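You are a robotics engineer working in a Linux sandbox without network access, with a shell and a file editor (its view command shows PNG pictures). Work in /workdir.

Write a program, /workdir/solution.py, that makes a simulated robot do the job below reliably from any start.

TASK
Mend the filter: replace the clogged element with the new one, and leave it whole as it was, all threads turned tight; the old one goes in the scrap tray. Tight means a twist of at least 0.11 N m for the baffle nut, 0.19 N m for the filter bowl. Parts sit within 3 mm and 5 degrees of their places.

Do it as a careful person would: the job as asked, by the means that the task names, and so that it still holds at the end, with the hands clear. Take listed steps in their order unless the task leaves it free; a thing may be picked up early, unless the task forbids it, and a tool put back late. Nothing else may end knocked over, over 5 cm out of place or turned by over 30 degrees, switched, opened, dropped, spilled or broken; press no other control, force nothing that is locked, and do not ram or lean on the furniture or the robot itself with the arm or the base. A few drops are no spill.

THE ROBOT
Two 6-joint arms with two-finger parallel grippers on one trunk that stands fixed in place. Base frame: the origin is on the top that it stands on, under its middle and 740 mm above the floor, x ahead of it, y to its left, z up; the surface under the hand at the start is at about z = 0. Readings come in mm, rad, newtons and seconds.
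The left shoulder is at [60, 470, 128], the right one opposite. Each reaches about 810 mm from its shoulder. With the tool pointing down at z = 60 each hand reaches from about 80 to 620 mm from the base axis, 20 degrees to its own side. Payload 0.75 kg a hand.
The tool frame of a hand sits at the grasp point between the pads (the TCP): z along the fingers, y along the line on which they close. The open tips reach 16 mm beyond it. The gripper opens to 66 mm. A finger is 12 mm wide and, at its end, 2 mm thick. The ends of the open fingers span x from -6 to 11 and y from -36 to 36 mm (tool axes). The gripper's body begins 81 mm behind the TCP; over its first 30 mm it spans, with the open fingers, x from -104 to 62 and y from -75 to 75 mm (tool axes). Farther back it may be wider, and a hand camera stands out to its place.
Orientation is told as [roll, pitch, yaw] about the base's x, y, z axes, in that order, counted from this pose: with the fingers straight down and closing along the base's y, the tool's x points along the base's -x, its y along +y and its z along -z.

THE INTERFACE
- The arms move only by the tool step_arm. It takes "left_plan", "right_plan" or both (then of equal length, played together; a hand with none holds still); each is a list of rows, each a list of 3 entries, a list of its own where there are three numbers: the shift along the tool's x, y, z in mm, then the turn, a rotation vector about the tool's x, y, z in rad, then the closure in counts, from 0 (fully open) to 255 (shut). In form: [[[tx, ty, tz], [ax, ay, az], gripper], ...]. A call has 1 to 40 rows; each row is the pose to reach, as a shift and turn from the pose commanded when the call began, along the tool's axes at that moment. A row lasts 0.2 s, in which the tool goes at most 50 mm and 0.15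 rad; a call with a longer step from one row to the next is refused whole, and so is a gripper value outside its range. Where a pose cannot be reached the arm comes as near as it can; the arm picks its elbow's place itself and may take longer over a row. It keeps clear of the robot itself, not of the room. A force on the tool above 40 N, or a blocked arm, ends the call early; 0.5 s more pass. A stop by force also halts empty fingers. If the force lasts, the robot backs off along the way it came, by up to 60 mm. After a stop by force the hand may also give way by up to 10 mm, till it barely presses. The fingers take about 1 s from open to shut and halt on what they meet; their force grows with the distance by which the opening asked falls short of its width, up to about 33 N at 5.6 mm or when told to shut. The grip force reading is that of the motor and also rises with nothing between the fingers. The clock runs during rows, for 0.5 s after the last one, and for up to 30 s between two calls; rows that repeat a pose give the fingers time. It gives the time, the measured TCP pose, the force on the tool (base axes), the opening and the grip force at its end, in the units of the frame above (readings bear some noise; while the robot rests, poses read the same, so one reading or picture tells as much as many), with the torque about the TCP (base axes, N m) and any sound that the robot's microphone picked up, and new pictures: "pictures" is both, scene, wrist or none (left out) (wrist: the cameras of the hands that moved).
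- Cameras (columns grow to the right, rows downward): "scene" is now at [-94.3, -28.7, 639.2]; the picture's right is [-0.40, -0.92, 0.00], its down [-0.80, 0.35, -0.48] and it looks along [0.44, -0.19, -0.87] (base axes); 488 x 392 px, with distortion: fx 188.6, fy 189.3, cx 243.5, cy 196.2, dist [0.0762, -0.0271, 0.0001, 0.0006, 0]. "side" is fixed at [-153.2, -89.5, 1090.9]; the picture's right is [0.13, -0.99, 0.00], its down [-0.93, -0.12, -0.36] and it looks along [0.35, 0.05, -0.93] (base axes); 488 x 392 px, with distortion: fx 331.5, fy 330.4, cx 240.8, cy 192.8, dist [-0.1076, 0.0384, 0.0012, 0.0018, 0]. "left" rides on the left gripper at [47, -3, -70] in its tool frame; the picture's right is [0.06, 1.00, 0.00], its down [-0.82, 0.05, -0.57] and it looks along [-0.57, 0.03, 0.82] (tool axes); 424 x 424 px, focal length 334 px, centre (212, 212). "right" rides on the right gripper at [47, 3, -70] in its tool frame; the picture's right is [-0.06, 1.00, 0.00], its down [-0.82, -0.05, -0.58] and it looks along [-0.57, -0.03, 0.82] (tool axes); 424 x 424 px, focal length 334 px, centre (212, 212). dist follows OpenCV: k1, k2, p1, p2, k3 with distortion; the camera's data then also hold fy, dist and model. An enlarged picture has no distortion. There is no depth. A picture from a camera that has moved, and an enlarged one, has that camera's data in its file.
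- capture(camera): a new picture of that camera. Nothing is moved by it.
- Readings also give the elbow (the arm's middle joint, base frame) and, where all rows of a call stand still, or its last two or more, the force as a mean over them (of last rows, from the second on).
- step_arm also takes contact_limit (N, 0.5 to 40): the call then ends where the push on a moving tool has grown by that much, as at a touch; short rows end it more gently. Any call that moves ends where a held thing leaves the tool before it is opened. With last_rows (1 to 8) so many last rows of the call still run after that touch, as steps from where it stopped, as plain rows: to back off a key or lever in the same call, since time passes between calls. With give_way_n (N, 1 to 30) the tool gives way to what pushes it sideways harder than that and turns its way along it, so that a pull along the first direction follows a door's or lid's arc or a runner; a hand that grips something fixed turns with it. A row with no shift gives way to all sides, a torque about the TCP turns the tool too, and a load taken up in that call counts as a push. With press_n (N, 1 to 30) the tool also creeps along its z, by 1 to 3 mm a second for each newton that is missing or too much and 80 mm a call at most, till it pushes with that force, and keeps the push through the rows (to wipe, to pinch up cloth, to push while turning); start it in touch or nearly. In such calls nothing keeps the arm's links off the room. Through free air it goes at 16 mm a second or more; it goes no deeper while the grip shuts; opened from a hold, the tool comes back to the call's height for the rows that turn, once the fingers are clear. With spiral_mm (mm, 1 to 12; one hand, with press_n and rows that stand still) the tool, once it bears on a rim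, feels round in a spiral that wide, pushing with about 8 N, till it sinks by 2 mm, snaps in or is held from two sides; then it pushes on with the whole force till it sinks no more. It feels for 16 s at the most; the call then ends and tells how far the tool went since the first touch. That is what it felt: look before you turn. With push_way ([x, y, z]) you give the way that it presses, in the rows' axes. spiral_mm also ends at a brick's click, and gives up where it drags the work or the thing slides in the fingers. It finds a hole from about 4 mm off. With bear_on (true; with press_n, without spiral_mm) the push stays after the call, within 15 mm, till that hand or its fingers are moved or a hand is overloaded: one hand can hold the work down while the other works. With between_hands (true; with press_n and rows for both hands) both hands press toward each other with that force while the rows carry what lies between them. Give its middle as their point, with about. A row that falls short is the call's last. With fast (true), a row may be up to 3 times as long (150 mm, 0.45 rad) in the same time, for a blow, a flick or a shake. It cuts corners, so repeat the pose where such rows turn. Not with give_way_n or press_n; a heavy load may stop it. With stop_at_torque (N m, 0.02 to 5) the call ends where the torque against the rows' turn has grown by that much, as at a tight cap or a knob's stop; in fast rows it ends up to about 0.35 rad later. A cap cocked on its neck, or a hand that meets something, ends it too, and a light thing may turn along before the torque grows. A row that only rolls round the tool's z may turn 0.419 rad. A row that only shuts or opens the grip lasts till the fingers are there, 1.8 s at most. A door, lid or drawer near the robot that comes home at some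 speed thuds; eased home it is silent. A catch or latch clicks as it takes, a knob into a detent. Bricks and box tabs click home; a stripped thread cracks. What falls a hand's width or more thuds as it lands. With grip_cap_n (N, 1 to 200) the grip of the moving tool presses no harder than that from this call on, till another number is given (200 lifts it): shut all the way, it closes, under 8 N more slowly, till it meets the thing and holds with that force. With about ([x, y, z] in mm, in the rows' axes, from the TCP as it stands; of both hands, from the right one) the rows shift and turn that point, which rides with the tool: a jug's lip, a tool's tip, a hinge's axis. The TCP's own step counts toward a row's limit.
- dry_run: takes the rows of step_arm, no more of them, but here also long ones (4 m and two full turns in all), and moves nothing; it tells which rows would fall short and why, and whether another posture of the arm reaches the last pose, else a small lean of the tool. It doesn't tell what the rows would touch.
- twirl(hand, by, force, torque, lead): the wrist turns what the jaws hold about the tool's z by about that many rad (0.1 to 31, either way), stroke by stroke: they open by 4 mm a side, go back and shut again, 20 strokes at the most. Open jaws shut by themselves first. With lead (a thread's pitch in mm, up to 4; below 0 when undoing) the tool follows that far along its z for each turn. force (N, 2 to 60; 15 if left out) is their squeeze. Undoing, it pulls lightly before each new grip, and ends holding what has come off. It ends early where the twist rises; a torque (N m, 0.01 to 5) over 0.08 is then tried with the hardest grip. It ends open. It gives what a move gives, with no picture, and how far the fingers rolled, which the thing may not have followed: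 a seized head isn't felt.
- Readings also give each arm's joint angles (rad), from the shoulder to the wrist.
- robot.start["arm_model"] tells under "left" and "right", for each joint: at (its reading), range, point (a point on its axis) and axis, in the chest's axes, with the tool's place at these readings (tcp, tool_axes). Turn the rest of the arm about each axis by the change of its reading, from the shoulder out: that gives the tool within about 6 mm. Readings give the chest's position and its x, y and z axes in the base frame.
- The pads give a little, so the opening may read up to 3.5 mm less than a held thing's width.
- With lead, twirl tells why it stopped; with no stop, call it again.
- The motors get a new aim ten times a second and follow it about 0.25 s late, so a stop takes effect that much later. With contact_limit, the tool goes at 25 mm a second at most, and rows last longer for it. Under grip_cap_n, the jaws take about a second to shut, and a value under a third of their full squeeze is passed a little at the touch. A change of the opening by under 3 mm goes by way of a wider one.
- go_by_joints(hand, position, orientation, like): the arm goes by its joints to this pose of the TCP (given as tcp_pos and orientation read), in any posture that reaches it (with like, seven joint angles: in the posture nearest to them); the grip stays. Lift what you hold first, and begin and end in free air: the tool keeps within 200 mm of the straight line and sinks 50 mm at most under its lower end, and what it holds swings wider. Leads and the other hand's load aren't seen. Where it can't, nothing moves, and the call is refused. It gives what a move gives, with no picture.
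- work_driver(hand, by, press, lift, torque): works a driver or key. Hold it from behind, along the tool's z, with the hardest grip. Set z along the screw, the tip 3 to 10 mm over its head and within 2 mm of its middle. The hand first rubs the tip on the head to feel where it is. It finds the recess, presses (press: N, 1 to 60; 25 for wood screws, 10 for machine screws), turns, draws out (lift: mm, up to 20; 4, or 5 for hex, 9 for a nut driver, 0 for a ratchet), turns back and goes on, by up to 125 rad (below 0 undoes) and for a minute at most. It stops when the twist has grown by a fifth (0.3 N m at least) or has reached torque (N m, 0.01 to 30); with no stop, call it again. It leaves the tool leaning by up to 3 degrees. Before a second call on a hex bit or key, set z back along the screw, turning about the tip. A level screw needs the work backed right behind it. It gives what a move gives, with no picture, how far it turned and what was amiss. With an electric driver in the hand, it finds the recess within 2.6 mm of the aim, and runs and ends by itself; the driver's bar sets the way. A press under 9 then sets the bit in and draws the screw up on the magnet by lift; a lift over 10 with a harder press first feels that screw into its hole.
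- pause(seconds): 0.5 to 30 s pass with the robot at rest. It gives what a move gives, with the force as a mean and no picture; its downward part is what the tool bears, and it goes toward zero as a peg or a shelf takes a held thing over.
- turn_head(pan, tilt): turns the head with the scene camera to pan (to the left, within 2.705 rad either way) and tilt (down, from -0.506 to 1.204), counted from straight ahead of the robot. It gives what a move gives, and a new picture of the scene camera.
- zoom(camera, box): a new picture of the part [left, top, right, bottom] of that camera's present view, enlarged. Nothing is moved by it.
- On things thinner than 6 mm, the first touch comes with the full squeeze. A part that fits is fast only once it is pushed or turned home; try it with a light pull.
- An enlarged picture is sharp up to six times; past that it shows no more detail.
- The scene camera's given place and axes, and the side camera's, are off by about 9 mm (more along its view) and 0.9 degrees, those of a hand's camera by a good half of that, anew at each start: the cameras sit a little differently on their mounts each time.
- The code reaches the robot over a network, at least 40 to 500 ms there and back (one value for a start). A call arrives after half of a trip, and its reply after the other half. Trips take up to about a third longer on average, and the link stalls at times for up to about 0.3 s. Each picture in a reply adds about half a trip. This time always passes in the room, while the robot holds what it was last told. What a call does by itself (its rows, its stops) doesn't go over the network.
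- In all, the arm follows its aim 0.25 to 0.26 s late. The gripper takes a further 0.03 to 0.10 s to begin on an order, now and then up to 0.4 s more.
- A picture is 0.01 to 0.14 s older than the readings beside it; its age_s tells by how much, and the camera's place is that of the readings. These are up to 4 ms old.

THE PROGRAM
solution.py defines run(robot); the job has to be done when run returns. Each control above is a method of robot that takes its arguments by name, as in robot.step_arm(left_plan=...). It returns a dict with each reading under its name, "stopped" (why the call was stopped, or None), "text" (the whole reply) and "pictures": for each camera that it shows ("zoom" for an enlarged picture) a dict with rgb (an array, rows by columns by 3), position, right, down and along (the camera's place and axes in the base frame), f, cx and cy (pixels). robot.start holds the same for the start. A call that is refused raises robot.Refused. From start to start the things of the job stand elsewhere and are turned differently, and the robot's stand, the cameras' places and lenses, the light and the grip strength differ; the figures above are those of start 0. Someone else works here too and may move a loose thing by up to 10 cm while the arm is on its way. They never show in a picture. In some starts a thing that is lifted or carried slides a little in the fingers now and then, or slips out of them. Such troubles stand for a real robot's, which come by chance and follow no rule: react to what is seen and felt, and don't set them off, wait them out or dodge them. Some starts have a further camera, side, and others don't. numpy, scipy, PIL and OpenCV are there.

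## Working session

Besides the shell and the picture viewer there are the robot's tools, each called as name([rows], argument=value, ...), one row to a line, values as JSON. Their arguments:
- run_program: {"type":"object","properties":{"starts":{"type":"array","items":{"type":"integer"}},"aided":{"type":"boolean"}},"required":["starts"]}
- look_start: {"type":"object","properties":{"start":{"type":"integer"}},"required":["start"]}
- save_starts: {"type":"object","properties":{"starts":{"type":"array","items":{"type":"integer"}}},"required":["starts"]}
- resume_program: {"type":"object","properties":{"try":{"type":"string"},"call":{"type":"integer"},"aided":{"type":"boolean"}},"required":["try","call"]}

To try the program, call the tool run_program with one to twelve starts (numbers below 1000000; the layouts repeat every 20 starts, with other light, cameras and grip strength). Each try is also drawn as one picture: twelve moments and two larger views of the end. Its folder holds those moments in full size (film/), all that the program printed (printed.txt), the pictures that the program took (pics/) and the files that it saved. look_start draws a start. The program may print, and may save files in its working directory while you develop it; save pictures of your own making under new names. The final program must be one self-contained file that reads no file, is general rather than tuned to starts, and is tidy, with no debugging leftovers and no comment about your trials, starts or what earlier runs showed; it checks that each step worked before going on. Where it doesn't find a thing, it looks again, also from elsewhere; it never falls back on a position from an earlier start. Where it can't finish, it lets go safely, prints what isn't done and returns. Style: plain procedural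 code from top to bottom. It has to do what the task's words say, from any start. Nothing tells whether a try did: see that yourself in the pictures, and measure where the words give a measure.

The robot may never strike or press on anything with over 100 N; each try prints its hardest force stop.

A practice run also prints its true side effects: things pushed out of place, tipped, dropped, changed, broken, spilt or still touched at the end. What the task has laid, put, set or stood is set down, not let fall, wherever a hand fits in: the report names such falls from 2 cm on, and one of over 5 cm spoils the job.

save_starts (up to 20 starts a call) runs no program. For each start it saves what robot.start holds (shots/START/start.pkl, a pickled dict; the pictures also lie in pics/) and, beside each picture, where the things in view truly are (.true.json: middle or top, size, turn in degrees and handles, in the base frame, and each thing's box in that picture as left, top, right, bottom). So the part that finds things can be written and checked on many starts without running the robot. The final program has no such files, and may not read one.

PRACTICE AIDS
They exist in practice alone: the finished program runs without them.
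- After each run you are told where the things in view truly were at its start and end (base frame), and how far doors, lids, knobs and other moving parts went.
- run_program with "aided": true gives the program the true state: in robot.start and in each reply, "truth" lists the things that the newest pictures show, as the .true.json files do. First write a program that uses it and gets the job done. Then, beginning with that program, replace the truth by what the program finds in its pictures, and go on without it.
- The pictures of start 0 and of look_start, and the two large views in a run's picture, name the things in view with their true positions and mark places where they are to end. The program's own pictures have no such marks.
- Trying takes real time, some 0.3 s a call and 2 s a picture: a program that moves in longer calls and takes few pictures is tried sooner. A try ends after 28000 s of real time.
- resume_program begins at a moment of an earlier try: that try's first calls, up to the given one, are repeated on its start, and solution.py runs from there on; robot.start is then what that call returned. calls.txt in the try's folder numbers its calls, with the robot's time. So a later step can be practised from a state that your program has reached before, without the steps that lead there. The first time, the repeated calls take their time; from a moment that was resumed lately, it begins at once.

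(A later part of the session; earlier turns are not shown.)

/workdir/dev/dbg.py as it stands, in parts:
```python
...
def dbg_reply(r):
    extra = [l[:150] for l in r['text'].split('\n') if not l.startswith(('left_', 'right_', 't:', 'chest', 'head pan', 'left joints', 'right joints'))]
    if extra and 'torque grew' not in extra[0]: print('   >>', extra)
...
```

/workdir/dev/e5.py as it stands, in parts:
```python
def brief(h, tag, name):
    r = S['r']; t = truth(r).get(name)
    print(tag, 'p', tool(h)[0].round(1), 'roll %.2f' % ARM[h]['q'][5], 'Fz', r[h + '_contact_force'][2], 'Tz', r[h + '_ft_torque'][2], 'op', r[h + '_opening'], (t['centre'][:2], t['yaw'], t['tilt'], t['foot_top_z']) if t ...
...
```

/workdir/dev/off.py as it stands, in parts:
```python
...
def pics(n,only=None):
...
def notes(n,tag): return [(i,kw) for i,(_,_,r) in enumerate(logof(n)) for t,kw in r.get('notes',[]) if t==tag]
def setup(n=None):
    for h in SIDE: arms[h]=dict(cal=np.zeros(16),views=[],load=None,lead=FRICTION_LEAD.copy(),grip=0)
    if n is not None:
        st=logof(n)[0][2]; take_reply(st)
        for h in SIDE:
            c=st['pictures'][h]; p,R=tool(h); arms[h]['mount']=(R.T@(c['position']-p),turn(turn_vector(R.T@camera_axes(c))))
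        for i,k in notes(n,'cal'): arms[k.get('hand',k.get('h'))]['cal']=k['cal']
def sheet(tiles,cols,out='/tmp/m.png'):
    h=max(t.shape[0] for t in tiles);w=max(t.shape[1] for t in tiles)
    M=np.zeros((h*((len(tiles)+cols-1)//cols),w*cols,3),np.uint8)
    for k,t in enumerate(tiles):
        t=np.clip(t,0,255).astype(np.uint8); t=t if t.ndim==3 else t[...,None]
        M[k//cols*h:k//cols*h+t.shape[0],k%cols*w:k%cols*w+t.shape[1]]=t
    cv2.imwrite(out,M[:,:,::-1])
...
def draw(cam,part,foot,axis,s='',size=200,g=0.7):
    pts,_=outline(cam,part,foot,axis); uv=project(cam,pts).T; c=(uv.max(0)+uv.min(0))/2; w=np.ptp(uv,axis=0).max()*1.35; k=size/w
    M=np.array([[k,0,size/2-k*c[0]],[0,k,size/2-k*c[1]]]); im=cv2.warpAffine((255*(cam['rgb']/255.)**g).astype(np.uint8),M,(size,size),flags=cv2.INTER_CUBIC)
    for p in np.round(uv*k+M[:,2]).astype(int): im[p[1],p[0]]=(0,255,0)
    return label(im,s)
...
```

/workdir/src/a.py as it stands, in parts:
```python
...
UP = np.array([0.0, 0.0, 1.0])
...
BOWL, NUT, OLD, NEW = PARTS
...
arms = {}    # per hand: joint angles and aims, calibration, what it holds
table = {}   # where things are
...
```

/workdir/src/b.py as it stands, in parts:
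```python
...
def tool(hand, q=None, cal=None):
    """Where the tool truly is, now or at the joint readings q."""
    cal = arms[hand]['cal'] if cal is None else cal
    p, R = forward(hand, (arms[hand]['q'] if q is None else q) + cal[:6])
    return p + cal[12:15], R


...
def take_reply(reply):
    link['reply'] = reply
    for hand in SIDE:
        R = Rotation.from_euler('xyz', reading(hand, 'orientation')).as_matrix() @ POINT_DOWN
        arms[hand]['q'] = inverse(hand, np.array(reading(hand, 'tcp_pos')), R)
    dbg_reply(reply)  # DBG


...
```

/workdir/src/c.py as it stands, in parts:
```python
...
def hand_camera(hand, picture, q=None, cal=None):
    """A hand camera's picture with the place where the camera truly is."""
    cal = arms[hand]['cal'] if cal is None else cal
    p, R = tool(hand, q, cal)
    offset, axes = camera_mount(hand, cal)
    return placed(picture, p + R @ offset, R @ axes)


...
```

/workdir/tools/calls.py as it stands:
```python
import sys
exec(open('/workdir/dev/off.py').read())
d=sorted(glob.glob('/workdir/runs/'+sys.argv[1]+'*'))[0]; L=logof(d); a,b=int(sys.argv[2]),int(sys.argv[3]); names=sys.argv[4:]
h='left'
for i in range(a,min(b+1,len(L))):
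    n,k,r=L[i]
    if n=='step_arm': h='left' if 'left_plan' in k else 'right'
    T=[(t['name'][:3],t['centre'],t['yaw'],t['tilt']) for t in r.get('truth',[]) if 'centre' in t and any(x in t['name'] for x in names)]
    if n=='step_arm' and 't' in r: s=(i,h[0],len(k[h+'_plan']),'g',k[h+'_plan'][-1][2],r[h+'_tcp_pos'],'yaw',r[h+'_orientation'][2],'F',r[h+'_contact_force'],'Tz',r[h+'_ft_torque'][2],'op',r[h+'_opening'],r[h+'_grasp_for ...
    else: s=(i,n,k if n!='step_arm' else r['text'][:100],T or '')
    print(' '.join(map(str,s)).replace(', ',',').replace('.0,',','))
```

run_program(starts=[6,7,9,10,11,13], aided=true)

```text
start 6: the program ran to its end; ended at 1009 s after 540 calls; force stops 0; side effects: none; picture: runs/016_start6/film.png
truly, at the start (base frame, mm): new element middle [236.0, 188.0, 18.0], turned -132.0 degrees; baffle nut middle [164.0, 100.0, 102.0], turned -90.0 degrees; filter bowl middle [164.0, 100.0, 97.0], turned -90.0 degrees; clogged element middle [164.0, 100.0, 76.0], turned -90.0 degrees; scrap tray top [203.0, -96.0, 4.0], turned -102.0 degrees; leaflet middle [478.0, 28.0, 133.0], turned -88.0 degrees; leaflet holder middle [479.0, 640.0, 107.0], turned -90.0 degrees
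truly, at the end (base frame, mm): new element middle [164.0, 100.0, 76.0], turned -114.0 degrees; baffle nut middle [164.0, 100.0, 102.0], turned -43.0 degrees; filter bowl middle [164.0, 100.0, 97.0], turned -64.0 degrees; clogged element middle [200.0, -94.0, 22.0], turned -99.0 degrees; scrap tray top [203.0, -96.0, 4.0], turned -102.0 degrees; leaflet holder middle [479.0, 640.0, 107.0], turned -90.0 degrees
[540] The filter is mended.

start 7: the program ran to its end; ended at 1094 s after 600 calls; force stops 0; side effects: none; picture: runs/016_start7/film.png
truly, at the start (base frame, mm): new element middle [215.0, 288.0, 18.0], turned 112.0 degrees; baffle nut middle [214.0, 50.0, 102.0], turned -90.0 degrees; filter bowl middle [214.0, 50.0, 97.0], turned -90.0 degrees; clogged element middle [214.0, 50.0, 76.0], turned -90.0 degrees; scrap tray top [216.0, -198.0, 4.0], turned -91.0 degrees; leaflet middle [412.0, 125.0, 133.0], turned -94.0 degrees; scrap tray middle [216.0, -198.0, 15.0], turned -91.0 degrees
truly, at the end (base frame, mm): new element middle [214.0, 50.0, 76.0], turned 124.0 degrees; baffle nut middle [214.0, 50.0, 102.0], turned -10.0 degrees; filter bowl middle [214.0, 50.0, 97.0], turned -91.0 degrees; clogged element middle [213.0, -205.0, 22.0], turned -102.0 degrees; scrap tray top [216.0, -198.0, 4.0], turned -91.0 degrees; leaflet holder middle [529.0, 590.0, 107.0], turned -90.0 degrees; leaflet middle [412.0, 125.0, 133.0], turned -94.0 degrees; scrap tray middle [216.0, -198.0, 15.0], turned -91.0 degrees
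[600] The filter is mended.

start 9: the program ran to its end; ended at 1159 s after 616 calls; force stops 0; side effects: none; picture: runs/016_start9/film.png
truly, at the start (base frame, mm): new element middle [332.0, 8.0, 18.0], turned 41.0 degrees; baffle nut middle [264.0, 0.0, 102.0], turned -90.0 degrees; filter bowl middle [264.0, 0.0, 97.0], turned -90.0 degrees; clogged element middle [264.0, 0.0, 76.0], turned -90.0 degrees; scrap tray top [357.0, -202.0, 4.0], turned -85.0 degrees; leaflet holder middle [579.0, 540.0, 107.0], turned -90.0 degrees; scrap tray middle [357.0, -202.0, 15.0], turned -85.0 degrees; leaflet middle [538.0, 133.0, 133.0], turned -77.0 degrees
truly, at the end (base frame, mm): new element middle [264.0, 0.0, 76.0], turned 122.0 degrees; baffle nut middle [264.0, 0.0, 102.0], turned -57.0 degrees; filter bowl middle [264.0, 0.0, 97.0], turned -124.0 degrees; clogged element middle [364.0, -200.0, 22.0], turned -115.0 degrees; scrap tray top [357.0, -202.0, 4.0], turned -85.0 degrees; scrap tray middle [357.0, -202.0, 15.0], turned -85.0 degrees; leaflet holder middle [579.0, 540.0, 107.0], turned -90.0 degrees
[616] The filter is mended.

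start 10: the program ran to its end; ended at 1069 s after 572 calls; force stops 0; side effects: none; picture: runs/016_start10/film.png
truly, at the start (base frame, mm): new element middle [98.0, -11.0, 18.0], turned -76.0 degrees; baffle nut middle [214.0, 50.0, 102.0], turned -90.0 degrees; filter bowl middle [214.0, 50.0, 97.0], turned -90.0 degrees; clogged element middle [214.0, 50.0, 76.0], turned -90.0 degrees; scrap tray top [214.0, -124.0, 4.0], turned -122.0 degrees; leaflet middle [476.0, 144.0, 133.0], turned -102.0 degrees; scrap tray middle [214.0, -124.0, 15.0], turned -122.0 degrees
truly, at the end (base frame, mm): new element middle [214.0, 50.0, 76.0], turned -94.0 degrees; baffle nut middle [214.0, 50.0, 102.0], turned -35.0 degrees; filter bowl middle [214.0, 50.0, 97.0], turned -119.0 degrees; clogged element middle [215.0, -125.0, 22.0], turned -98.0 degrees; scrap tray top [214.0, -124.0, 4.0], turned -122.0 degrees; leaflet holder middle [529.0, 590.0, 107.0], turned -90.0 degrees; leaflet middle [476.0, 144.0, 133.0], turned -102.0 degrees; scrap tray middle [214.0, -124.0, 15.0], turned -122.0 degrees
[572] The filter is mended.

start 11: the program ran to its end; ended at 1309 s after 583 calls; force stops 0; side effects: none; picture: runs/016_start11/film.png
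truly, at the start (base frame, mm): new element middle [223.0, 170.0, 18.0], turned -97.0 degrees; baffle nut middle [164.0, 50.0, 102.0], turned -90.0 degrees; filter bowl middle [164.0, 50.0, 97.0], turned -90.0 degrees; clogged element middle [164.0, 50.0, 76.0], turned -90.0 degrees; scrap tray top [261.0, -206.0, 4.0], turned -88.0 degrees; leaflet middle [443.0, 90.0, 133.0], turned -91.0 degrees; scrap tray middle [261.0, -206.0, 15.0], turned -88.0 degrees
truly, at the end (base frame, mm): new element middle [164.0, 50.0, 76.0], turned -148.0 degrees; baffle nut middle [164.0, 50.0, 102.0], turned -50.0 degrees; filter bowl middle [164.0, 50.0, 97.0], turned -63.0 degrees; clogged element middle [260.0, -215.0, 22.0], turned -117.0 degrees; scrap tray top [261.0, -206.0, 4.0], turned -88.0 degrees; leaflet holder middle [479.0, 590.0, 107.0], turned -90.0 degrees; scrap tray middle [261.0, -206.0, 15.0], turned -88.0 degrees
[583] The filter is mended.

start 13: the program ran to its end; ended at 1655 s after 807 calls; force stops 1, the hardest at 40 N; side effects: none; picture: runs/016_start13/film.png
truly, at the start (base frame, mm): new element middle [184.0, 29.0, 18.0], turned -113.0 degrees; baffle nut middle [164.0, -50.0, 102.0], turned -90.0 degrees; filter bowl middle [164.0, -50.0, 97.0], turned -90.0 degrees; clogged element middle [164.0, -50.0, 76.0], turned -90.0 degrees; scrap tray top [155.0, -203.0, 4.0], turned -83.0 degrees; leaflet holder middle [479.0, 490.0, 107.0], turned -90.0 degrees; scrap tray middle [155.0, -203.0, 15.0], turned -83.0 degrees; leaflet middle [373.0, 49.0, 133.0], turned -101.0 degrees
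truly, at the end (base frame, mm): new element middle [164.0, -50.0, 76.0], turned -91.0 degrees; baffle nut middle [164.0, -50.0, 102.0], turned -167.0 degrees; filter bowl middle [164.0, -50.0, 97.0], turned 39.0 degrees; clogged element middle [155.0, -205.0, 22.0], turned -97.0 degrees; scrap tray top [155.0, -203.0, 4.0], turned -83.0 degrees; leaflet holder middle [479.0, 490.0, 107.0], turned -90.0 degrees; scrap tray middle [155.0, -203.0, 15.0], turned -83.0 degrees
[807] Not done: screw the bowl on.
```

```bash
cd /workdir; cp solution.py dev/v016.py; cat > tools/brief.sh <<'E'
#!/bin/bash
cd /workdir; for d in $(ls -d runs/$1* | sort -V); do tools/out.sh $(basename $d)/ 2>/dev/null | grep -E "runs/|${2:-Mishap|go: off|regrip|seat [1-9]|>>|Error}" | cut -c1-${3:-150}; done
E
chmod +x tools/brief.sh; cat > tools/out.sh <<'E'
#!/bin/bash
cd /workdir; d=runs/${1%/}; echo $d; sed 's/ t [0-9.]*//; s/\.0\b//g; s/  */ /g; s/, /,/g; s/\[ /[/g' $d/out.txt
E
tools/brief.sh 016 "Mishap|go: off|regrip|seat [1-9]|>>|Error|tighten|breakaway|screw [0-9]" 230; grep -h restate runs/016_start6/out.txt
```

```text
runs/016_start6
[384] screw 37.8 p [-1. 0.2 116.9] Fz 0.9 Tz -0.16 op 23.3 33 
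[395] tighten [0.23,0.23,0.22,0.25,0.28]
[413] breakaway -43 [(-0.02,-43),(-0.06,-43),(-0.07,-43),(-0.11,-43),(-0.13,-43),(-0.17,-43),(-0.16,-42),(-0.16,-42),(-0.18,-37),(-0.13,-31),(-0.08,-25),(-0.04,-19),(-0.02,-13),(-0.04,-8),(0,-2)]
[426] tighten [0.09,0.11,0.07,0.06,0.12,0.1,0.2,0.14,0.19,0.22,0.26,0.29]
[484] screw 18.6 p [-1.5 0.3 102.7] Fz 0 Tz -0.31 op 50.2 32.8 
[499] tighten [0.3,0.31,0.28,0.32,0.32,0.37,0.35,0.31,0.6]
[518] breakaway -64 [(-0.19,-64),(-0.23,-64),(-0.35,-64),(-0.37,-63),(-0.35,-63),(-0.36,-62),(-0.37,-61),(-0.32,-61),(-0.35,-55),(-0.22,-48),(-0.16,-42),(-0.09,-36),(-0.07,-30),(-0.07,-24),(-0.01,-18)]
[534] tighten [0.12,0.16,0.16,0.2,0.24,0.25,0.28,0.32,0.35,0.36,0.41,0.41,0.42,0.39,0.59]
runs/016_start7
[419] screw 37.7 p [0.1 0.3 116.3] Fz 0.4 Tz -0.1 op 23.3 27.1 
[425] go: off left [0.24 -1.22 2.16] 1.2
[441] tighten [0.17,0.12,0.18,0.14,0.15,0.16,0.09,0.07,0.12,0.17,0.19,0.2,0.23,0.26,0.3]
[461] breakaway -11 [(-0.11,-11),(-0.16,-11),(-0.18,-11),(-0.19,-11),(-0.22,-11),(-0.2,-11),(-0.24,-11),(-0.25,-10),(-0.17,-5),(-0.12,1),(-0.06,7),(-0.01,13),(-0.05,19),(-0.01,25),(0,30)]
[475] tighten [0.07,0.07,0.1,0.06,0.12,0.16,0.2,0.15,0.15,0.26,0.21,0.26,0.28]
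[544] screw 19.1 p [0.1 0.1 103.5] Fz 2.1 Tz -0.23 op 49.9 27 
[550] go: off left [0.07 -1.13 3. ] 1.2
[560] tighten [0.23,0.28,0.31,0.33,0.31,0.35,0.38,0.39,0.49]
[578] breakaway -91 [(-0.02,-91),(-0.14,-91),(-0.25,-91),(-0.35,-91),(-0.39,-90),(-0.39,-89),(-0.38,-89),(-0.37,-88),(-0.36,-82),(-0.26,-76),(-0.21,-70),(-0.11,-63),(-0.1,-58),(-0.06,-52),(-0.04,-46)]
[594] tighten [0.14,0.09,0.18,0.17,0.2,0.21,0.27,0.28,0.3,0.32,0.36,0.32,0.35,0.35,0.54]
runs/016_start9
[291] go: off left [1.48 0.83 -0.04] 1.5
[419] screw 38 p [0.5 0.5 116.7] Fz -2.9 Tz -0.09 op 23.3 26.1 
[425] go: off left [0.86 -0.47 2.33] 1.2
[434] tighten [0.11,0.11,0.13,0.17,0.14,0.22,0.22,0.28]
[452] breakaway -53 [(-0.1,-53),(-0.13,-53),(-0.17,-53),(-0.18,-53),(-0.19,-52),(-0.18,-52),(-0.17,-52),(-0.11,-52),(-0.11,-52),(-0.16,-49),(-0.15,-43),(-0.08,-37),(-0.04,-31),(-0.05,-25),(0,-19)]
[463] tighten [0.07,0.1,0.15,0.13,0.18,0.17,0.19,0.21,0.25,0.27]
[554] screw 20.1 p [-0.1 0.7 102.6] Fz 5.6 Tz -0.25 op 49.2 25.5 
[560] go: off left [0.69 -0.18 2.13] 1.2
[575] tighten [0.26,0.26,0.31,0.32,0.31,0.38,0.39,0.39,0.36,0.29,0.21,0.19,0.37,0.56]
[594] breakaway -124 [(-0.12,-124),(-0.11,-124),(-0.28,-124),(-0.4,-124),(-0.36,-123),(-0.37,-122),(-0.39,-122),(-0.38,-121),(-0.33,-115),(-0.22,-109),(-0.16,-102),(-0.06,-96),(-0.09,-90),(-0.04,-85),(-0.06,-79)]
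[610] tighten [0.11,0.14,0.15,0.2,0.19,0.22,0.29,0.28,0.3,0.35,0.35,0.34,0.36,0.38,0.68]
runs/016_start10
[145] go: off left [-0.16 0.36 -1.79] 1.2
[398] screw 37.8 p [-0.3 0.5 115.8] Fz 0.9 Tz -0.13 op 23.5 25.5 
[404] go: off left [0.24 0.25 2.32] 1.2
[417] tighten [0.19,0.23,0.19,0.15,0.15,0.13,0.12,0.12,0.15,0.22,0.23,0.29]
[439] breakaway -34 [(-0.05,-34),(-0.06,-34),(-0.06,-34),(-0.08,-34),(-0.08,-34),(-0.09,-34),(-0.13,-34),(-0.16,-34),(-0.18,-30),(-0.14,-24),(-0.07,-17),(-0.04,-11),(0,-6),(-0.03,0),(-0.02,6)]
[452] tighten [0.06,0.12,0.06,0.09,0.09,0.13,0.14,0.2,0.16,0.22,0.24,0.27]
[515] screw 19.6 p [-0.4 0.8 102.6] Fz -0.1 Tz 0.01 op 49.7 25.6 
[521] go: off left [-0.24 -1.13 2.54] 1.2
[532] tighten [0.2,0.24,0.33,0.29,0.29,0.34,0.37,0.36,0.38,0.46]
[550] breakaway -119 [(-0.09,-119),(-0.2,-119),(-0.25,-119),(-0.32,-119),(-0.4,-118),(-0.39,-118),(-0.4,-117),(-0.37,-116),(-0.34,-110),(-0.24,-104),(-0.15,-98),(-0.07,-91),(-0.04,-86),(-0.07,-80),(-0.04,-74)]
[566] tighten [0.09,0.14,0.2,0.17,0.23,0.22,0.27,0.27,0.3,0.34,0.36,0.4,0.39,0.4,0.58]
runs/016_start11
[407] screw 37.7 p [0.5 1.1 116.3] Fz 0.4 Tz -0.09 op 23.1 32.8 
[422] tighten [0.09,0.14,0.15,0.19,0.19,0.21,0.24,0.27]
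[440] breakaway -49 [(-0.12,-49),(-0.22,-49),(-0.25,-49),(-0.22,-48),(-0.26,-48),(-0.24,-47),(-0.23,-46),(-0.2,-45),(-0.14,-39),(-0.08,-33),(-0.07,-27),(-0.02,-21),(-0.01,-15),(-0.05,-10),(-0.02,-3)]
[458] tighten [0.06,0.05,0.05,0.08,0.06,0.14,0.13,0.1,0.13,0.17,0.17,0.17,0.2,0.2,0.23,0.25,0.31]
[522] screw 18.6 p [-1.6 0.3 102. ] Fz -0.6 Tz -0.24 op 49.7 32.3 
[528] go: off left [-0.05 -0.82 1.84] 1.2
[539] tighten [0.27,0.28,0.29,0.31,0.35,0.37,0.36,0.38,0.42,0.67]
[545] go: off left [0.36 -0.42 1.93] 1.2
[561] breakaway -63 [(-0.09,-63),(-0.21,-63),(-0.3,-63),(-0.36,-63),(-0.35,-62),(-0.39,-62),(-0.34,-61),(-0.42,-61),(-0.26,-54),(-0.25,-49),(-0.11,-42),(-0.05,-36),(-0.08,-30),(-0.02,-24),(-0.07,-18)]
[577] tighten [0.09,0.1,0.15,0.16,0.14,0.25,0.21,0.29,0.35,0.36,0.4,0.35,0.33,0.38,0.69]
runs/016_start13
[392] screw 37.9 p [-0.4 0.3 115.6] Fz -1.4 Tz -0.11 op 23.5 31.8 
[404] tighten [0.12,0.12,0.16,0.19,0.15,0.24,0.29]
[423] breakaway -164 [(-0.04,-164),(-0.12,-163),(-0.16,-163),(-0.25,-163),(-0.23,-162),(-0.18,-161),(-0.17,-161),(-0.18,-160),(-0.15,-154),(-0.1,-148),(-0.05,-142),(-0.06,-136),(-0.04,-130),(-0.04,-124),(-0.06,-119)]
[442] tighten [0.03,0.04,0.08,0.06,0.1,0.11,0.11,0.12,0.17,0.18,0.2,0.17,0.24,0.24,0.26,0.22,0.22,0.28]
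[455] >> ['stopped in row 16 (right hand): the held thing left the tool; the commanded pose is now the measured one']
[455] Mishap: the filter bowl slipped out of the fingers.
[497] go: off right [-0.81 -4.68 2.2 ] 1.5
[501] >> ['stops so far: 1,the hardest at 40 N','stopped in row 2 (right hand): the force on the tool passed its limit at 40 N (the readings are from after the stop); the commanded pose is now the me']
[501] Mishap: stopped in row 2 (right hand): the force on the tool passed its limit at 40 N (the readings are from after the stop); the commanded pose is now the measured one.
[502] >> ['right hand out of reach,approached as far as the arm can: row 10 (row 10: joint 5 at its end (1 is at the shoulder); short by 10 mm and 0 rad)','stops so far: 1,the hardest at 40 N']
[503] >> ['stops so far: 1,the hardest at 40 N']
[504] >> ['right hand out of reach,approached as far as the arm can: row 1 (row 1: joint 5 at its end (1 is at the shoulder); short by 6 mm and 0 rad)','stops so far: 1,the hardest at 40 N']
[505] >> ['stops so far: 1,the hardest at 40 N']
[506] >> ['stops so far: 1,the hardest at 40 N']
[507] >> ['stops so far: 1,the hardest at 40 N']
[508] >> ['stops so far: 1,the hardest at 40 N']
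[508] go: off right [0.81 2.04 -7.91] 4
[510] >> ['stops so far: 1,the hardest at 40 N']
[511] >> ['stops so far: 1,the hardest at 40 N']
[512] >> ['stops so far: 1,the hardest at 40 N']
[513] >> ['stops so far: 1,the hardest at 40 N']
[514] >> ['stops so far: 1,the hardest at 40 N']
[514] go: off right [0.31 2.99 -1.19] 2
[515] >> ['stops so far: 1,the hardest at 40 N']
[516] >> ['stops so far: 1,the hardest at 40 N']
[517] >> ['stops so far: 1,the hardest at 40 N']
[518] >> ['stops so far: 1,the hardest at 40 N']
[520] >> ['stops so far: 1,the hardest at 40 N']
[521] >> ['stops so far: 1,the hardest at 40 N']
[522] >> ['stops so far: 1,the hardest at 40 N']
[523] >> ['stops so far: 1,the hardest at 40 N']
[524] >> ['stops so far: 1,the hardest at 40 N']
[525] >> ['stops so far: 1,the hardest at 40 N']
[526] >> ['stops so far: 1,the hardest at 40 N']
[527] >> ['stops so far: 1,the hardest at 40 N']
[528] >> ['stops so far: 1,the hardest at 40 N']
[529] >> ['stops so far: 1,the hardest at 40 N']
[530] >> ['stops so far: 1,the hardest at 40 N']
[531] >> ['stops so far: 1,the hardest at 40 N']
[532] >> ['stops so far: 1,the hardest at 40 N']
[533] >> ['stops so far: 1,the hardest at 40 N']
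[534] >> ['stops so far: 1,the hardest at 40 N']
[535] >> ['stops so far: 1,the hardest at 40 N']
[536] >> ['stops so far: 1,the hardest at 40 N']
[537] >> ['stops so far: 1,the hardest at 40 N']
[538] >> ['stops so far: 1,the hardest at 40 N']
[539] >> ['stops so far: 1,the hardest at 40 N']
[540] >> ['stops so far: 1,the hardest at 40 N']
[541] >> ['stops so far: 1,the hardest at 40 N']
[542] >> ['stops so far: 1,the hardest at 40 N']
[543] >> ['stops so far: 1,the hardest at 40 N']
[544] >> ['stops so far: 1,the hardest at 40 N']
[545] >> ['stops so far: 1,the hardest at 40 N']
[547] >> ['stops so far: 1,the hardest at 40 N']
[548] >> ['stops so far: 1,the hardest at 40 N']
[549] >> ['stops so far: 1,the hardest at 40 N']
[550] >> ['stops so far: 1,the hardest at 40 N']
[551] >> ['stops so far: 1,the hardest at 40 N']
[552] >> ['stops so far: 1,the hardest at 40 N']
[553] >> ['stops so far: 1,the hardest at 40 N']
[554] >> ['stops so far: 1,the hardest at 40 N']
[555] >> ['stops so far: 1,the hardest at 40 N']
[556] >> ['stops so far: 1,the hardest at 40 N']
[557] >> ['stops so far: 1,the hardest at 40 N']
[558] >> ['stops so far: 1,the hardest at 40 N']
[559] >> ['stops so far: 1,the hardest at 40 N']
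[560] >> ['stops so far: 1,the hardest at 40 N']
[561] >> ['stops so far: 1,the hardest at 40 N']
[562] >> ['stops so far: 1,the hardest at 40 N']
[563] >> ['stops so far: 1,the hardest at 40 N']
[564] >> ['stops so far: 1,the hardest at 40 N']
[565] >> ['stops so far: 1,the hardest at 40 N']
[566] >> ['stops so far: 1,the hardest at 40 N']
[567] >> ['stops so far: 1,the hardest at 40 N']
[568] >> ['stops so far: 1,the hardest at 40 N']
[569] >> ['stops so far: 1,the hardest at 40 N']
[570] >> ['stops so far: 1,the hardest at 40 N']
[571] >> ['stops so far: 1,the hardest at 40 N']
[572] >> ['stops so far: 1,the hardest at 40 N']
[573] >> ['stops so far: 1,the hardest at 40 N']
[574] >> ['stops so far: 1,the hardest at 40 N']
[575] >> ['stops so far: 1,the hardest at 40 N']
[576] >> ['stops so far: 1,the hardest at 40 N']
[577] >> ['stops so far: 1,the hardest at 40 N']
[578] >> ['stops so far: 1,the hardest at 40 N']
[579] >> ['stops so far: 1,the hardest at 40 N']
[580] >> ['stops so far: 1,the hardest at 40 N']
[581] >> ['stops so far: 1,the hardest at 40 N','stopped in row 21 (right hand): the torque grew by the amount asked; the commanded pose is now the measured one']
[581] screw 19.2 p [0.3 -0.3 102.8] Fz 0.2 Tz -0.29 op 48.8 31.9 
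[582] >> ['stops so far: 1,the hardest at 40 N']
[583] >> ['stops so far: 1,the hardest at 40 N']
[584] >> ['stops so far: 1,the hardest at 40 N']
[585] >> ['stops so far: 1,the hardest at 40 N']
[586] >> ['stops so far: 1,the hardest at 40 N']
[587] >> ['stops so far: 1,the hardest at 40 N']
[587] go: off right [1.44 4.84 6.96] 1.2
[587] Mishap: the right hand did not get to its place.
[589] >> ['stops so far: 1,the hardest at 40 N']
[590] >> ['stops so far: 1,the hardest at 40 N']
[591] >> ['stops so far: 1,the hardest at 40 N']
[592] >> ['stops so far: 1,the hardest at 40 N']
[593] >> ['stops so far: 1,the hardest at 40 N']
[594] >> ['stops so far: 1,the hardest at 40 N']
[594] go: off right [-0.17 1.02 1.21] 1.2
[595] >> ['stops so far: 1,the hardest at 40 N']
[596] >> ['stops so far: 1,the hardest at 40 N']
[597] >> ['stops so far: 1,the hardest at 40 N']
[598] >> ['stops so far: 1,the hardest at 40 N']
[599] >> ['stops so far: 1,the hardest at 40 N']
[600] >> ['stops so far: 1,the hardest at 40 N']
[601] >> ['stops so far: 1,the hardest at 40 N']
[602] >> ['stops so far: 1,the hardest at 40 N']
[603] >> ['stops so far: 1,the hardest at 40 N']
[604] >> ['stops so far: 1,the hardest at 40 N']
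[605] >> ['stops so far: 1,the hardest at 40 N']
[606] >> ['stops so far: 1,the hardest at 40 N']
[607] >> ['stops so far: 1,the hardest at 40 N']
[608] >> ['stops so far: 1,the hardest at 40 N']
[609] >> ['stops so far: 1,the hardest at 40 N']
[610] >> ['stops so far: 1,the hardest at 40 N']
[611] >> ['stops so far: 1,the hardest at 40 N']
[612] >> ['stops so far: 1,the hardest at 40 N']
[613] >> ['stops so far: 1,the hardest at 40 N']
[614] >> ['stops so far: 1,the hardest at 40 N']
[615] >> ['stops so far: 1,the hardest at 40 N']
[616] >> ['stops so far: 1,the hardest at 40 N']
[617] >> ['stops so far: 1,the hardest at 40 N']
[618] >> ['stops so far: 1,the hardest at 40 N']
[619] >> ['stops so far: 1,the hardest at 40 N']
[620] >> ['stops so far: 1,the hardest at 40 N']
[621] >> ['stops so far: 1,the hardest at 40 N']
[622] >> ['stops so far: 1,the hardest at 40 N']
[623] >> ['stops so far: 1,the hardest at 40 N']
[624] >> ['stops so far: 1,the hardest at 40 N']
[625] >> ['stops so far: 1,the hardest at 40 N']
[626] >> ['stops so far: 1,the hardest at 40 N']
[627] >> ['stops so far: 1,the hardest at 40 N']
[628] >> ['stops so far: 1,the hardest at 40 N']
[629] >> ['stops so far: 1,the hardest at 40 N']
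[630] >> ['stops so far: 1,the hardest at 40 N']
[631] >> ['stops so far: 1,the hardest at 40 N']
[632] >> ['stops so far: 1,the hardest at 40 N']
[633] >> ['stops so far: 1,the hardest at 40 N']
[634] >> ['stops so far: 1,the hardest at 40 N']
[635] >> ['stops so far: 1,the hardest at 40 N']
[636] >> ['stops so far: 1,the hardest at 40 N']
[637] >> ['stops so far: 1,the hardest at 40 N']
[638] >> ['stops so far: 1,the hardest at 40 N']
[639] >> ['stops so far: 1,the hardest at 40 N']
[640] >> ['stops so far: 1,the hardest at 40 N']
[641] >> ['stops so far: 1,the hardest at 40 N','stopped in row 10 (right hand): the held thing left the tool; the commanded pose is now the measured one']
[641] Mishap: the filter bowl slipped out of the fingers.
[642] >> ['stops so far: 1,the hardest at 40 N']
[643] >> ['stops so far: 1,the hardest at 40 N']
[644] >> ['stops so far: 1,the hardest at 40 N']
[645] >> ['stops so far: 1,the hardest at 40 N']
[646] >> ['stops so far: 1,the hardest at 40 N']
[647] >> ['stops so far: 1,the hardest at 40 N']
[648] >> ['stops so far: 1,the hardest at 40 N']
[649] >> ['stops so far: 1,the hardest at 40 N']
[650] >> ['stops so far: 1,the hardest at 40 N']
[652] >> ['stops so far: 1,the hardest at 40 N']
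[653] >> ['stops so far: 1,the hardest at 40 N']
[654] >> ['stops so far: 1,the hardest at 40 N']
[655] >> ['stops so far: 1,the hardest at 40 N']
[656] >> ['stops so far: 1,the hardest at 40 N']
[657] >> ['stops so far: 1,the hardest at 40 N']
[658] >> ['stops so far: 1,the hardest at 40 N']
[659] >> ['stops so far: 1,the hardest at 40 N']
[660] >> ['stops so far: 1,the hardest at 40 N']
[662] >> ['stops so far: 1,the hardest at 40 N']
[663] >> ['stops so far: 1,the hardest at 40 N']
[664] >> ['stops so far: 1,the hardest at 40 N']
[666] >> ['stops so far: 1,the hardest at 40 N']
[667] >> ['stops so far: 1,the hardest at 40 N']
[668] >> ['stops so far: 1,the hardest at 40 N']
[669] >> ['stops so far: 1,the hardest at 40 N']
[670] >> ['stops so far: 1,the hardest at 40 N']
[671] >> ['stops so far: 1,the hardest at 40 N']
[672] >> ['stops so far: 1,the hardest at 40 N']
[673] >> ['stops so far: 1,the hardest at 40 N']
[675] >> ['stops so far: 1,the hardest at 40 N']
[676] >> ['stops so far: 1,the hardest at 40 N']
[677] >> ['stops so far: 1,the hardest at 40 N']
[678] >> ['stops so far: 1,the hardest at 40 N']
[679] >> ['stops so far: 1,the hardest at 40 N']
[680] >> ['stops so far: 1,the hardest at 40 N']
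[681] >> ['stops so far: 1,the hardest at 40 N']
[682] >> ['stops so far: 1,the hardest at 40 N']
[683] >> ['stops so far: 1,the hardest at 40 N']
[684] >> ['stops so far: 1,the hardest at 40 N']
[685] >> ['stops so far: 1,the hardest at 40 N']
[686] >> ['stops so far: 1,the hardest at 40 N']
[687] >> ['stops so far: 1,the hardest at 40 N']
[688] >> ['stops so far: 1,the hardest at 40 N']
[689] >> ['stops so far: 1,the hardest at 40 N']
[690] >> ['stops so far: 1,the hardest at 40 N']
[691] >> ['stops so far: 1,the hardest at 40 N']
[692] >> ['stops so far: 1,the hardest at 40 N']
[693] >> ['stops so far: 1,the hardest at 40 N']
[694] >> ['stops so far: 1,the hardest at 40 N']
[695] >> ['stops so far: 1,the hardest at 40 N']
[696] >> ['stops so far: 1,the hardest at 40 N']
[697] >> ['stops so far: 1,the hardest at 40 N']
[698] >> ['stops so far: 1,the hardest at 40 N']
[699] >> ['stops so far: 1,the hardest at 40 N']
[700] >> ['stops so far: 1,the hardest at 40 N']
[701] >> ['stops so far: 1,the hardest at 40 N']
[702] >> ['stops so far: 1,the hardest at 40 N']
[703] >> ['stops so far: 1,the hardest at 40 N']
[704] >> ['stops so far: 1,the hardest at 40 N']
[705] >> ['stops so far: 1,the hardest at 40 N']
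[706] >> ['stops so far: 1,the hardest at 40 N']
[707] >> ['stops so far: 1,the hardest at 40 N']
[708] >> ['stops so far: 1,the hardest at 40 N']
[709] >> ['stops so far: 1,the hardest at 40 N']
[710] >> ['stops so far: 1,the hardest at 40 N']
[711] >> ['stops so far: 1,the hardest at 40 N']
[712] >> ['stops so far: 1,the hardest at 40 N']
[713] >> ['stops so far: 1,the hardest at 40 N']
[714] >> ['stops so far: 1,the hardest at 40 N','stopped in row 22 (right hand): the torque grew by the amount asked; the commanded pose is now the measured one']
[714] screw 19.3 p [-0.1 -0.8 103.9] Fz 0 Tz -0.28 op 50.1 31.6 
[715] >> ['stops so far: 1,the hardest at 40 N']
[716] >> ['stops so far: 1,the hardest at 40 N']
[717] >> ['stops so far: 1,the hardest at 40 N']
[718] >> ['stops so far: 1,the hardest at 40 N']
[719] >> ['stops so far: 1,the hardest at 40 N']
[720] >> ['stops so far: 1,the hardest at 40 N']
[720] go: off right [0.5 0.24 1.87] 1.2
[721] >> ['stops so far: 1,the hardest at 40 N']
[722] >> ['stops so far: 1,the hardest at 40 N']
[723] >> ['stops so far: 1,the hardest at 40 N']
[724] >> ['stops so far: 1,the hardest at 40 N']
[725] >> ['stops so far: 1,the hardest at 40 N']
[726] >> ['stops so far: 1,the hardest at 40 N']
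[727] >> ['stops so far: 1,the hardest at 40 N']
[728] >> ['stops so far: 1,the hardest at 40 N']
[729] >> ['stops so far: 1,the hardest at 40 N']
[730] >> ['stops so far: 1,the hardest at 40 N']
[731] >> ['stops so far: 1,the hardest at 40 N']
[732] >> ['stops so far: 1,the hardest at 40 N']
[732] tighten [0.22,0.29,0.32,0.39,0.26,0.3,0.36,0.41,0.4,0.38,0.51]
[733] >> ['stops so far: 1,the hardest at 40 N']
[734] >> ['stops so far: 1,the hardest at 40 N']
[735] >> ['stops so far: 1,the hardest at 40 N']
[736] >> ['stops so far: 1,the hardest at 40 N']
[737] >> ['stops so far: 1,the hardest at 40 N']
[738] >> ['stops so far: 1,the hardest at 40 N']
[739] >> ['stops so far: 1,the hardest at 40 N']
[740] >> ['stops so far: 1,the hardest at 40 N']
[741] >> ['stops so far: 1,the hardest at 40 N']
[742] >> ['stops so far: 1,the hardest at 40 N']
[743] >> ['stops so far: 1,the hardest at 40 N']
[744] >> ['stops so far: 1,the hardest at 40 N']
[745] >> ['stops so far: 1,the hardest at 40 N']
[746] >> ['stops so far: 1,the hardest at 40 N']
[747] >> ['stops so far: 1,the hardest at 40 N']
[748] >> ['stops so far: 1,the hardest at 40 N']
[749] >> ['stops so far: 1,the hardest at 40 N']
[750] >> ['stops so far: 1,the hardest at 40 N']
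[751] >> ['stops so far: 1,the hardest at 40 N']
[751] breakaway 39 [(-0.09,39),(-0.17,39),(-0.22,39),(-0.23,39),(-0.21,39),(-0.27,39),(-0.32,39),(-0.34,39),(-0.38,44),(-0.25,50),(-0.21,56),(-0.13,62),(0,69),(-0.06,75),(-0.09,80)]
[752] >> ['stops so far: 1,the hardest at 40 N']
[753] >> ['stops so far: 1,the hardest at 40 N']
[754] >> ['stops so far: 1,the hardest at 40 N']
[755] >> ['stops so far: 1,the hardest at 40 N']
[756] >> ['stops so far: 1,the hardest at 40 N']
[757] >> ['stops so far: 1,the hardest at 40 N']
[758] >> ['stops so far: 1,the hardest at 40 N']
[759] >> ['stops so far: 1,the hardest at 40 N']
[760] >> ['stops so far: 1,the hardest at 40 N']
[761] >> ['stops so far: 1,the hardest at 40 N']
[762] >> ['stops so far: 1,the hardest at 40 N']
[763] >> ['stops so far: 1,the hardest at 40 N']
[764] >> ['stops so far: 1,the hardest at 40 N']
[765] >> ['stops so far: 1,the hardest at 40 N']
[765] tighten [0.14,0.18,0.21,0.26,0.26,0.26,0.35,0.34,0.35,0.41,0.37,0.37,0.63]
[766] >> ['stops so far: 1,the hardest at 40 N']
[767] Mishap: the filter bowl is not where it was.
[768] >> ['stops so far: 1,the hardest at 40 N']
[769] >> ['stops so far: 1,the hardest at 40 N']
[770] >> ['stops so far: 1,the hardest at 40 N']
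[771] >> ['stops so far: 1,the hardest at 40 N']
[781] >> ['stops so far: 1,the hardest at 40 N']
[782] >> ['stops so far: 1,the hardest at 40 N']
[784] >> ['stops so far: 1,the hardest at 40 N']
[785] >> ['stops so far: 1,the hardest at 40 N']
[786] Mishap: the filter bowl is not where it was.
[787] >> ['stops so far: 1,the hardest at 40 N']
[788] >> ['stops so far: 1,the hardest at 40 N']
[789] >> ['stops so far: 1,the hardest at 40 N']
[799] >> ['stops so far: 1,the hardest at 40 N']
[800] >> ['stops so far: 1,the hardest at 40 N']
[802] >> ['stops so far: 1,the hardest at 40 N']
[803] >> ['stops so far: 1,the hardest at 40 N']
[804] Mishap: the filter bowl is not where it was.
[805] >> ['stops so far: 1,the hardest at 40 N']
[806] >> ['stops so far: 1,the hardest at 40 N']
[807] >> ['stops so far: 1,the hardest at 40 N']
[2] restate left [-0.44  1.45  1.43  0.36 -0.07 -0.34]
[5] restate right [-0.01  1.36 -0.44  0.01  1.08 -0.01]
[430] restate left [0.16 2.97 0.14 0.23 2.55 0.18]
[538] restate left [ 0.62  3.2  -0.12 -1.   -0.1  -3.21]
```

```bash
cd /workdir && sed -i "s/'left joints', 'right joints'))\]/'left joints', 'right joints', 'stops so far'))]/" dev/dbg.py && sed -i 's#| grep -E "runs#| grep -v "N.\\]$" | grep -E "runs#' tools/brief.sh
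for d in runs/016_*; do echo $d $(stat -c %y $d/solution.py | cut -c12-19) $(stat -c %y $d/out.txt | cut -c12-19) $(stat -c %y $d/pics/000_scene.png | cut -c12-19) $(ls $d/pics/*.png | wc -l); done; tools/out.sh 016_start13 | grep -v "stops so far" | awk -F'[][]' '$2>=444 && $2<=546 || $2>=636 && $2<=666 || $2>=765 && $2<=786' | cut -c1-140; python tools/calls.py 016_start13 453 456 bowl;
```

```text
runs/016_start10 14:22:33 14:34:06 00:00:00 71
runs/016_start11 14:22:33 14:37:58 00:00:00 71
runs/016_start13 14:22:44 15:38:49 00:00:00 114
runs/016_start6 14:22:33 14:33:11 00:00:00 71
runs/016_start7 14:22:33 14:34:42 00:00:00 71
runs/016_start9 14:22:44 14:35:23 00:00:00 71
[444] see baffle nut 0.72 [172.86 -63.56 94.06] err [0.3 -0.1 0.6] tilt 0
[446] restate right [0.04 4.6 0.05 -0.98 2.5 0.81]
[446] == install ('filter bowl',) 825.3
[446] grasp filter bowl ['0.08 right -0 0','0.16 right -0 0.2']
[449] see filter bowl 0.49 [-3.37 -172.98 0. ] err [-1.9 2.4 -0.5] tilt 0
[451] see filter bowl 0.48 [-3.23 -172.73 0. ] err [-1.8 2.7 -0.5] tilt 0
[453] see filter bowl 0.37 [-3.26 -172.78 0. ] err [-1.8 2.6 -0.5] tilt 0
[455] >> ['stopped in row 16 (right hand): the held thing left the tool; the commanded pose is now the measured one']
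[455] Mishap: the filter bowl slipped out of the fingers.
[455] == install ('filter bowl',) 840.9
[456] restate right [-2.42 0.98 4.74 1.04 -3.62 -1.78]
[467] scan filter bowl False ['0.49 err [-1. 3.2 -0.5] tilt 0']
[467] grasp filter bowl ['0.08 right -0 0','0.16 right -0 0.2']
[470] see filter bowl 0.50 [4.99 -181.6 0. ] err [-1.6 1.8 -0.5] tilt 0
[472] see filter bowl 0.47 [4.99 -181.35 0. ] err [-1.6 2.1 -0.5] tilt 0
[474] see filter bowl 0.36 [5.24 -181.22 0. ] err [-1.3 2.2 -0.5] tilt 0
[478] load 0.43 [-1.22 -0. 54.35] tilt -0.2 err [-0.3 -0.3 -0.5] tilt 0
[482] load 0.39 [-1.09 0. 54.35] tilt -0.3 err [0.6 0.2 0.1] tilt 0
[483] centre 0 [-0.23 0.01]
[490] load 0.26 [-1.32 -0. 54.48] tilt -0.5 err [-0.1 -0.1 -0.2] tilt 0
[490] load 0.25 [-7.11 -0. 54.11] tilt 15.6 err [-2.2 -7.6 -1.6] tilt 0
[490] seat 0 foot [-0.34 -0.85 54.47] p [-0.5 -1.7 108.8] Fz 9.3 Tz -0.01 op 48.7 30.5 ([164,-50],116,0,54)
[492] load 0.28 [-1.74 0. 54.21] tilt 0.1 err [-0.3 -0.1 0.3] tilt 1
[492] load 0.28 [-5.56 0. 53.24] tilt 23.8 err [-4.8 -15.7 -3.2] tilt 1
[497] go: off right [-0.81 -4.68 2.2 ] 1.5
[501] Mishap: stopped in row 2 (right hand): the force on the tool passed its limit at 40 N (the readings are from after the stop); the comm
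[501] == install ('filter bowl',) 959.8
[503] restate right [0.67 9. -2.85 -0.14 2.8 0.9 ]
[508] go: off right [0.81 2.04 -7.91] 4
[509] load 0.36 [-7.92 -0. 55.75] tilt 24.9 err [-3.1 -10.8 5.2] tilt 13
[509] load 0.50 [-7.25 -0. 59.81] tilt 9.7 err [-0.1 -0. 0.4] tilt 13
[514] go: off right [0.31 2.99 -1.19] 2
[519] load 0.49 [-7.11 -0. 59.93] tilt 9.5 err [-0.4 -0.3 0.2] tilt 1
[533] centre 9 [-0.29 1.77]
[546] load 0.40 [-8.47 -0. 60.04] tilt 10.7 err [0.4 -0.4 -0.3] tilt 0
[546] seat 0 foot [0.21 -0.79 54.18] p [1.2 2.5 114.7] Fz 9.6 Tz 0 op 48.5 28.8 ([164,-50],120,0,54)
[640] free after 7 by 9.4 p [1.5 4.9 125.1] Fz -6.5 Tz -0.01 op 48.4 31.9 
[641] Mishap: the filter bowl slipped out of the fingers.
[641] == install ('filter bowl',) 1273.1
[642] restate right [-0.47 4.62 1.55 -0.9 0.26 -1.53]
[651] see filter bowl 0.30 [172.85 -63.83 55.1 ] err [0.3 -0.4 0.6] tilt 0
[658] free after 1 by 10.5 p [13.9 7.3 124.5] Fz -3.3 Tz 0 op 43 31.3 
[661] load 0.31 [-11.72 0. 50.38] tilt 9.6 err [-3.4 -11.3 3.2] tilt 2
[661] load 0.45 [-15.24 0. 53.75] tilt -0.8 err [-0. 0.5 0.1] tilt 2
[665] load 0.40 [-15.57 -0. 54.3 ] tilt -1.7 err [0.4 0.7 -0.1] tilt 0
[765] tighten [0.14,0.18,0.21,0.26,0.26,0.26,0.35,0.34,0.35,0.41,0.37,0.37,0.63]
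[767] see filter bowl 0.27 [173.05 -63.55 49.08] err [0.5 -0.1 0.6] tilt 0
[767] Mishap: the filter bowl is not where it was.
[767] == install ('filter bowl',) 1547
[769] restate right [0.3 3.82 -0.15 -0.17 1.38 -0.9 ]
[780] scan filter bowl False ['0.45 err [19.7 -4.1 -40.5] tilt 0']
[780] scan filter bowl False ['0.47 err [19.8 -3.9 -40.5] tilt 0']
[780] scan filter bowl True ['0.38 err [13. -7.8 -63.4] tilt 0','0.38 err [13.1 -7.7 -63.4] tilt 0']
[780] scan filter bowl True ['0.38 err [12.9 -7.6 -63.4] tilt 0','0.38 err [13. -7.5 -63.4] tilt 0','0.38 err [101. -20.9 -71.4] tilt 0']
[780] scan filter bowl True ['0.37 err [100.7 -18. -71.4] tilt 0']
[780] grasp filter bowl ['0.40 right 1.5 -0.2','0.47 right 1.5 0']
[783] see filter bowl 0.34 [164.37 -61.34 8. ] err [-8.2 2.1 -40.5] tilt 0
[786] see filter bowl 0.23 [160.84 -59.13 8. ] err [-11.7 4.3 -40.5] tilt 0
[786] Mishap: the filter bowl is not where it was.
[786] == install ('filter bowl',) 1597.8
453 capture {'camera': 'right'} [('fil',[-10,-162,49.0],-168,0)]
454 r 1 g 255 [-12.2,-169.6,54.3] yaw 1.754 F [0.8,-1.2,4.3] Tz -0.01 op 50.1 32.2  [('fil',[-10,-162,49.0],-168,0)]
455 r 17 g 255 [-14.5,-170.2,194.6] yaw 1.775 F [-0.7,-0.4,1.9] Tz 0.01 op 0.3 24.4 stopped in row 16 (right hand): the held thing left the tool [('fil',[-2,-170,49.0],138,0)]
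456 go_by_joints {'hand': 'right','position': [-14.499999999999945,-170.2000000000001,194.59999999999994],'orientation': [0.05900000000000005,2.220446049250313e-16,1.7750000000000004],'like': [1.775,-0.159,0,1.862,0.061,1.438,-0.009]} [('fil',[-2,-170,49.0],138,0)]
```

```bash
cd /workdir && python tools/calls.py 016_start13 580 585 | cut -c1-120; cat > /tmp/g.py <<'E'
exec(open('/workdir/dev/off.py').read())
def camat(d,i):
    setup()
    for _,k in notes(d,'cal'): arms[k['hand']]['cal']=k['cal']
    (j,c,p,r),=pics(d,lambda j,c:j==i); take_reply(r); k=notes(d,'filter')[0][1]; table['filter'],table['yaw']=k['F'],k['yaw']
    return hand_camera(c,p)
if __name__=='__main__':
  T=[]
  for d,i,f in (((16,13),490,(0,0,54)),((16,13),767,(0,0,48)),((16,13),482,None),((16,6),536,(0,0,48))):
    cam=camat(d,i); foot=table['filter']+f if f else tool('right')[0]+tool('right')[1]@[-1.1,0,54.35]
    T.append(draw(cam,BOWL,foot,UP,str(i),440))
  sheet(T,4)
E
python /tmp/g.py
```

```text
580 r 1 g 255 [161.3,-53.7,105.1] yaw -2.391 F [0,0.6,-0.6] Tz 0.04 op 48.8 31.8  
581 r 24 g 255 [161.5,-54,104.3] yaw 1.45 F [-1.7,-3.2,0.2] Tz -0.29 op 48.8 31.9 stopped in row 21 (right hand): the to
582 r 1 g 3 [161.8,-54.4,104.3] yaw 1.482 F [-1,-3.3,-1.1] Tz -0.04 op 65.9 0.1  
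583 r 22 g 3 [161.8,-49.5,113.6] yaw -2.354 F [0.4,0.3,-1.4] Tz -0.02 op 65.9 0.1  
584 r 3 g 3 [162.2,-47.5,115.0] yaw -2.356 F [1.4,4.9,0.9] Tz 0.02 op 65.9 0.1  
585 r 3 g 3 [162.3,-48.3,112.0] yaw -2.37 F [1.1,5.1,0.4] Tz 0.0 op 65.9 0.1  
```

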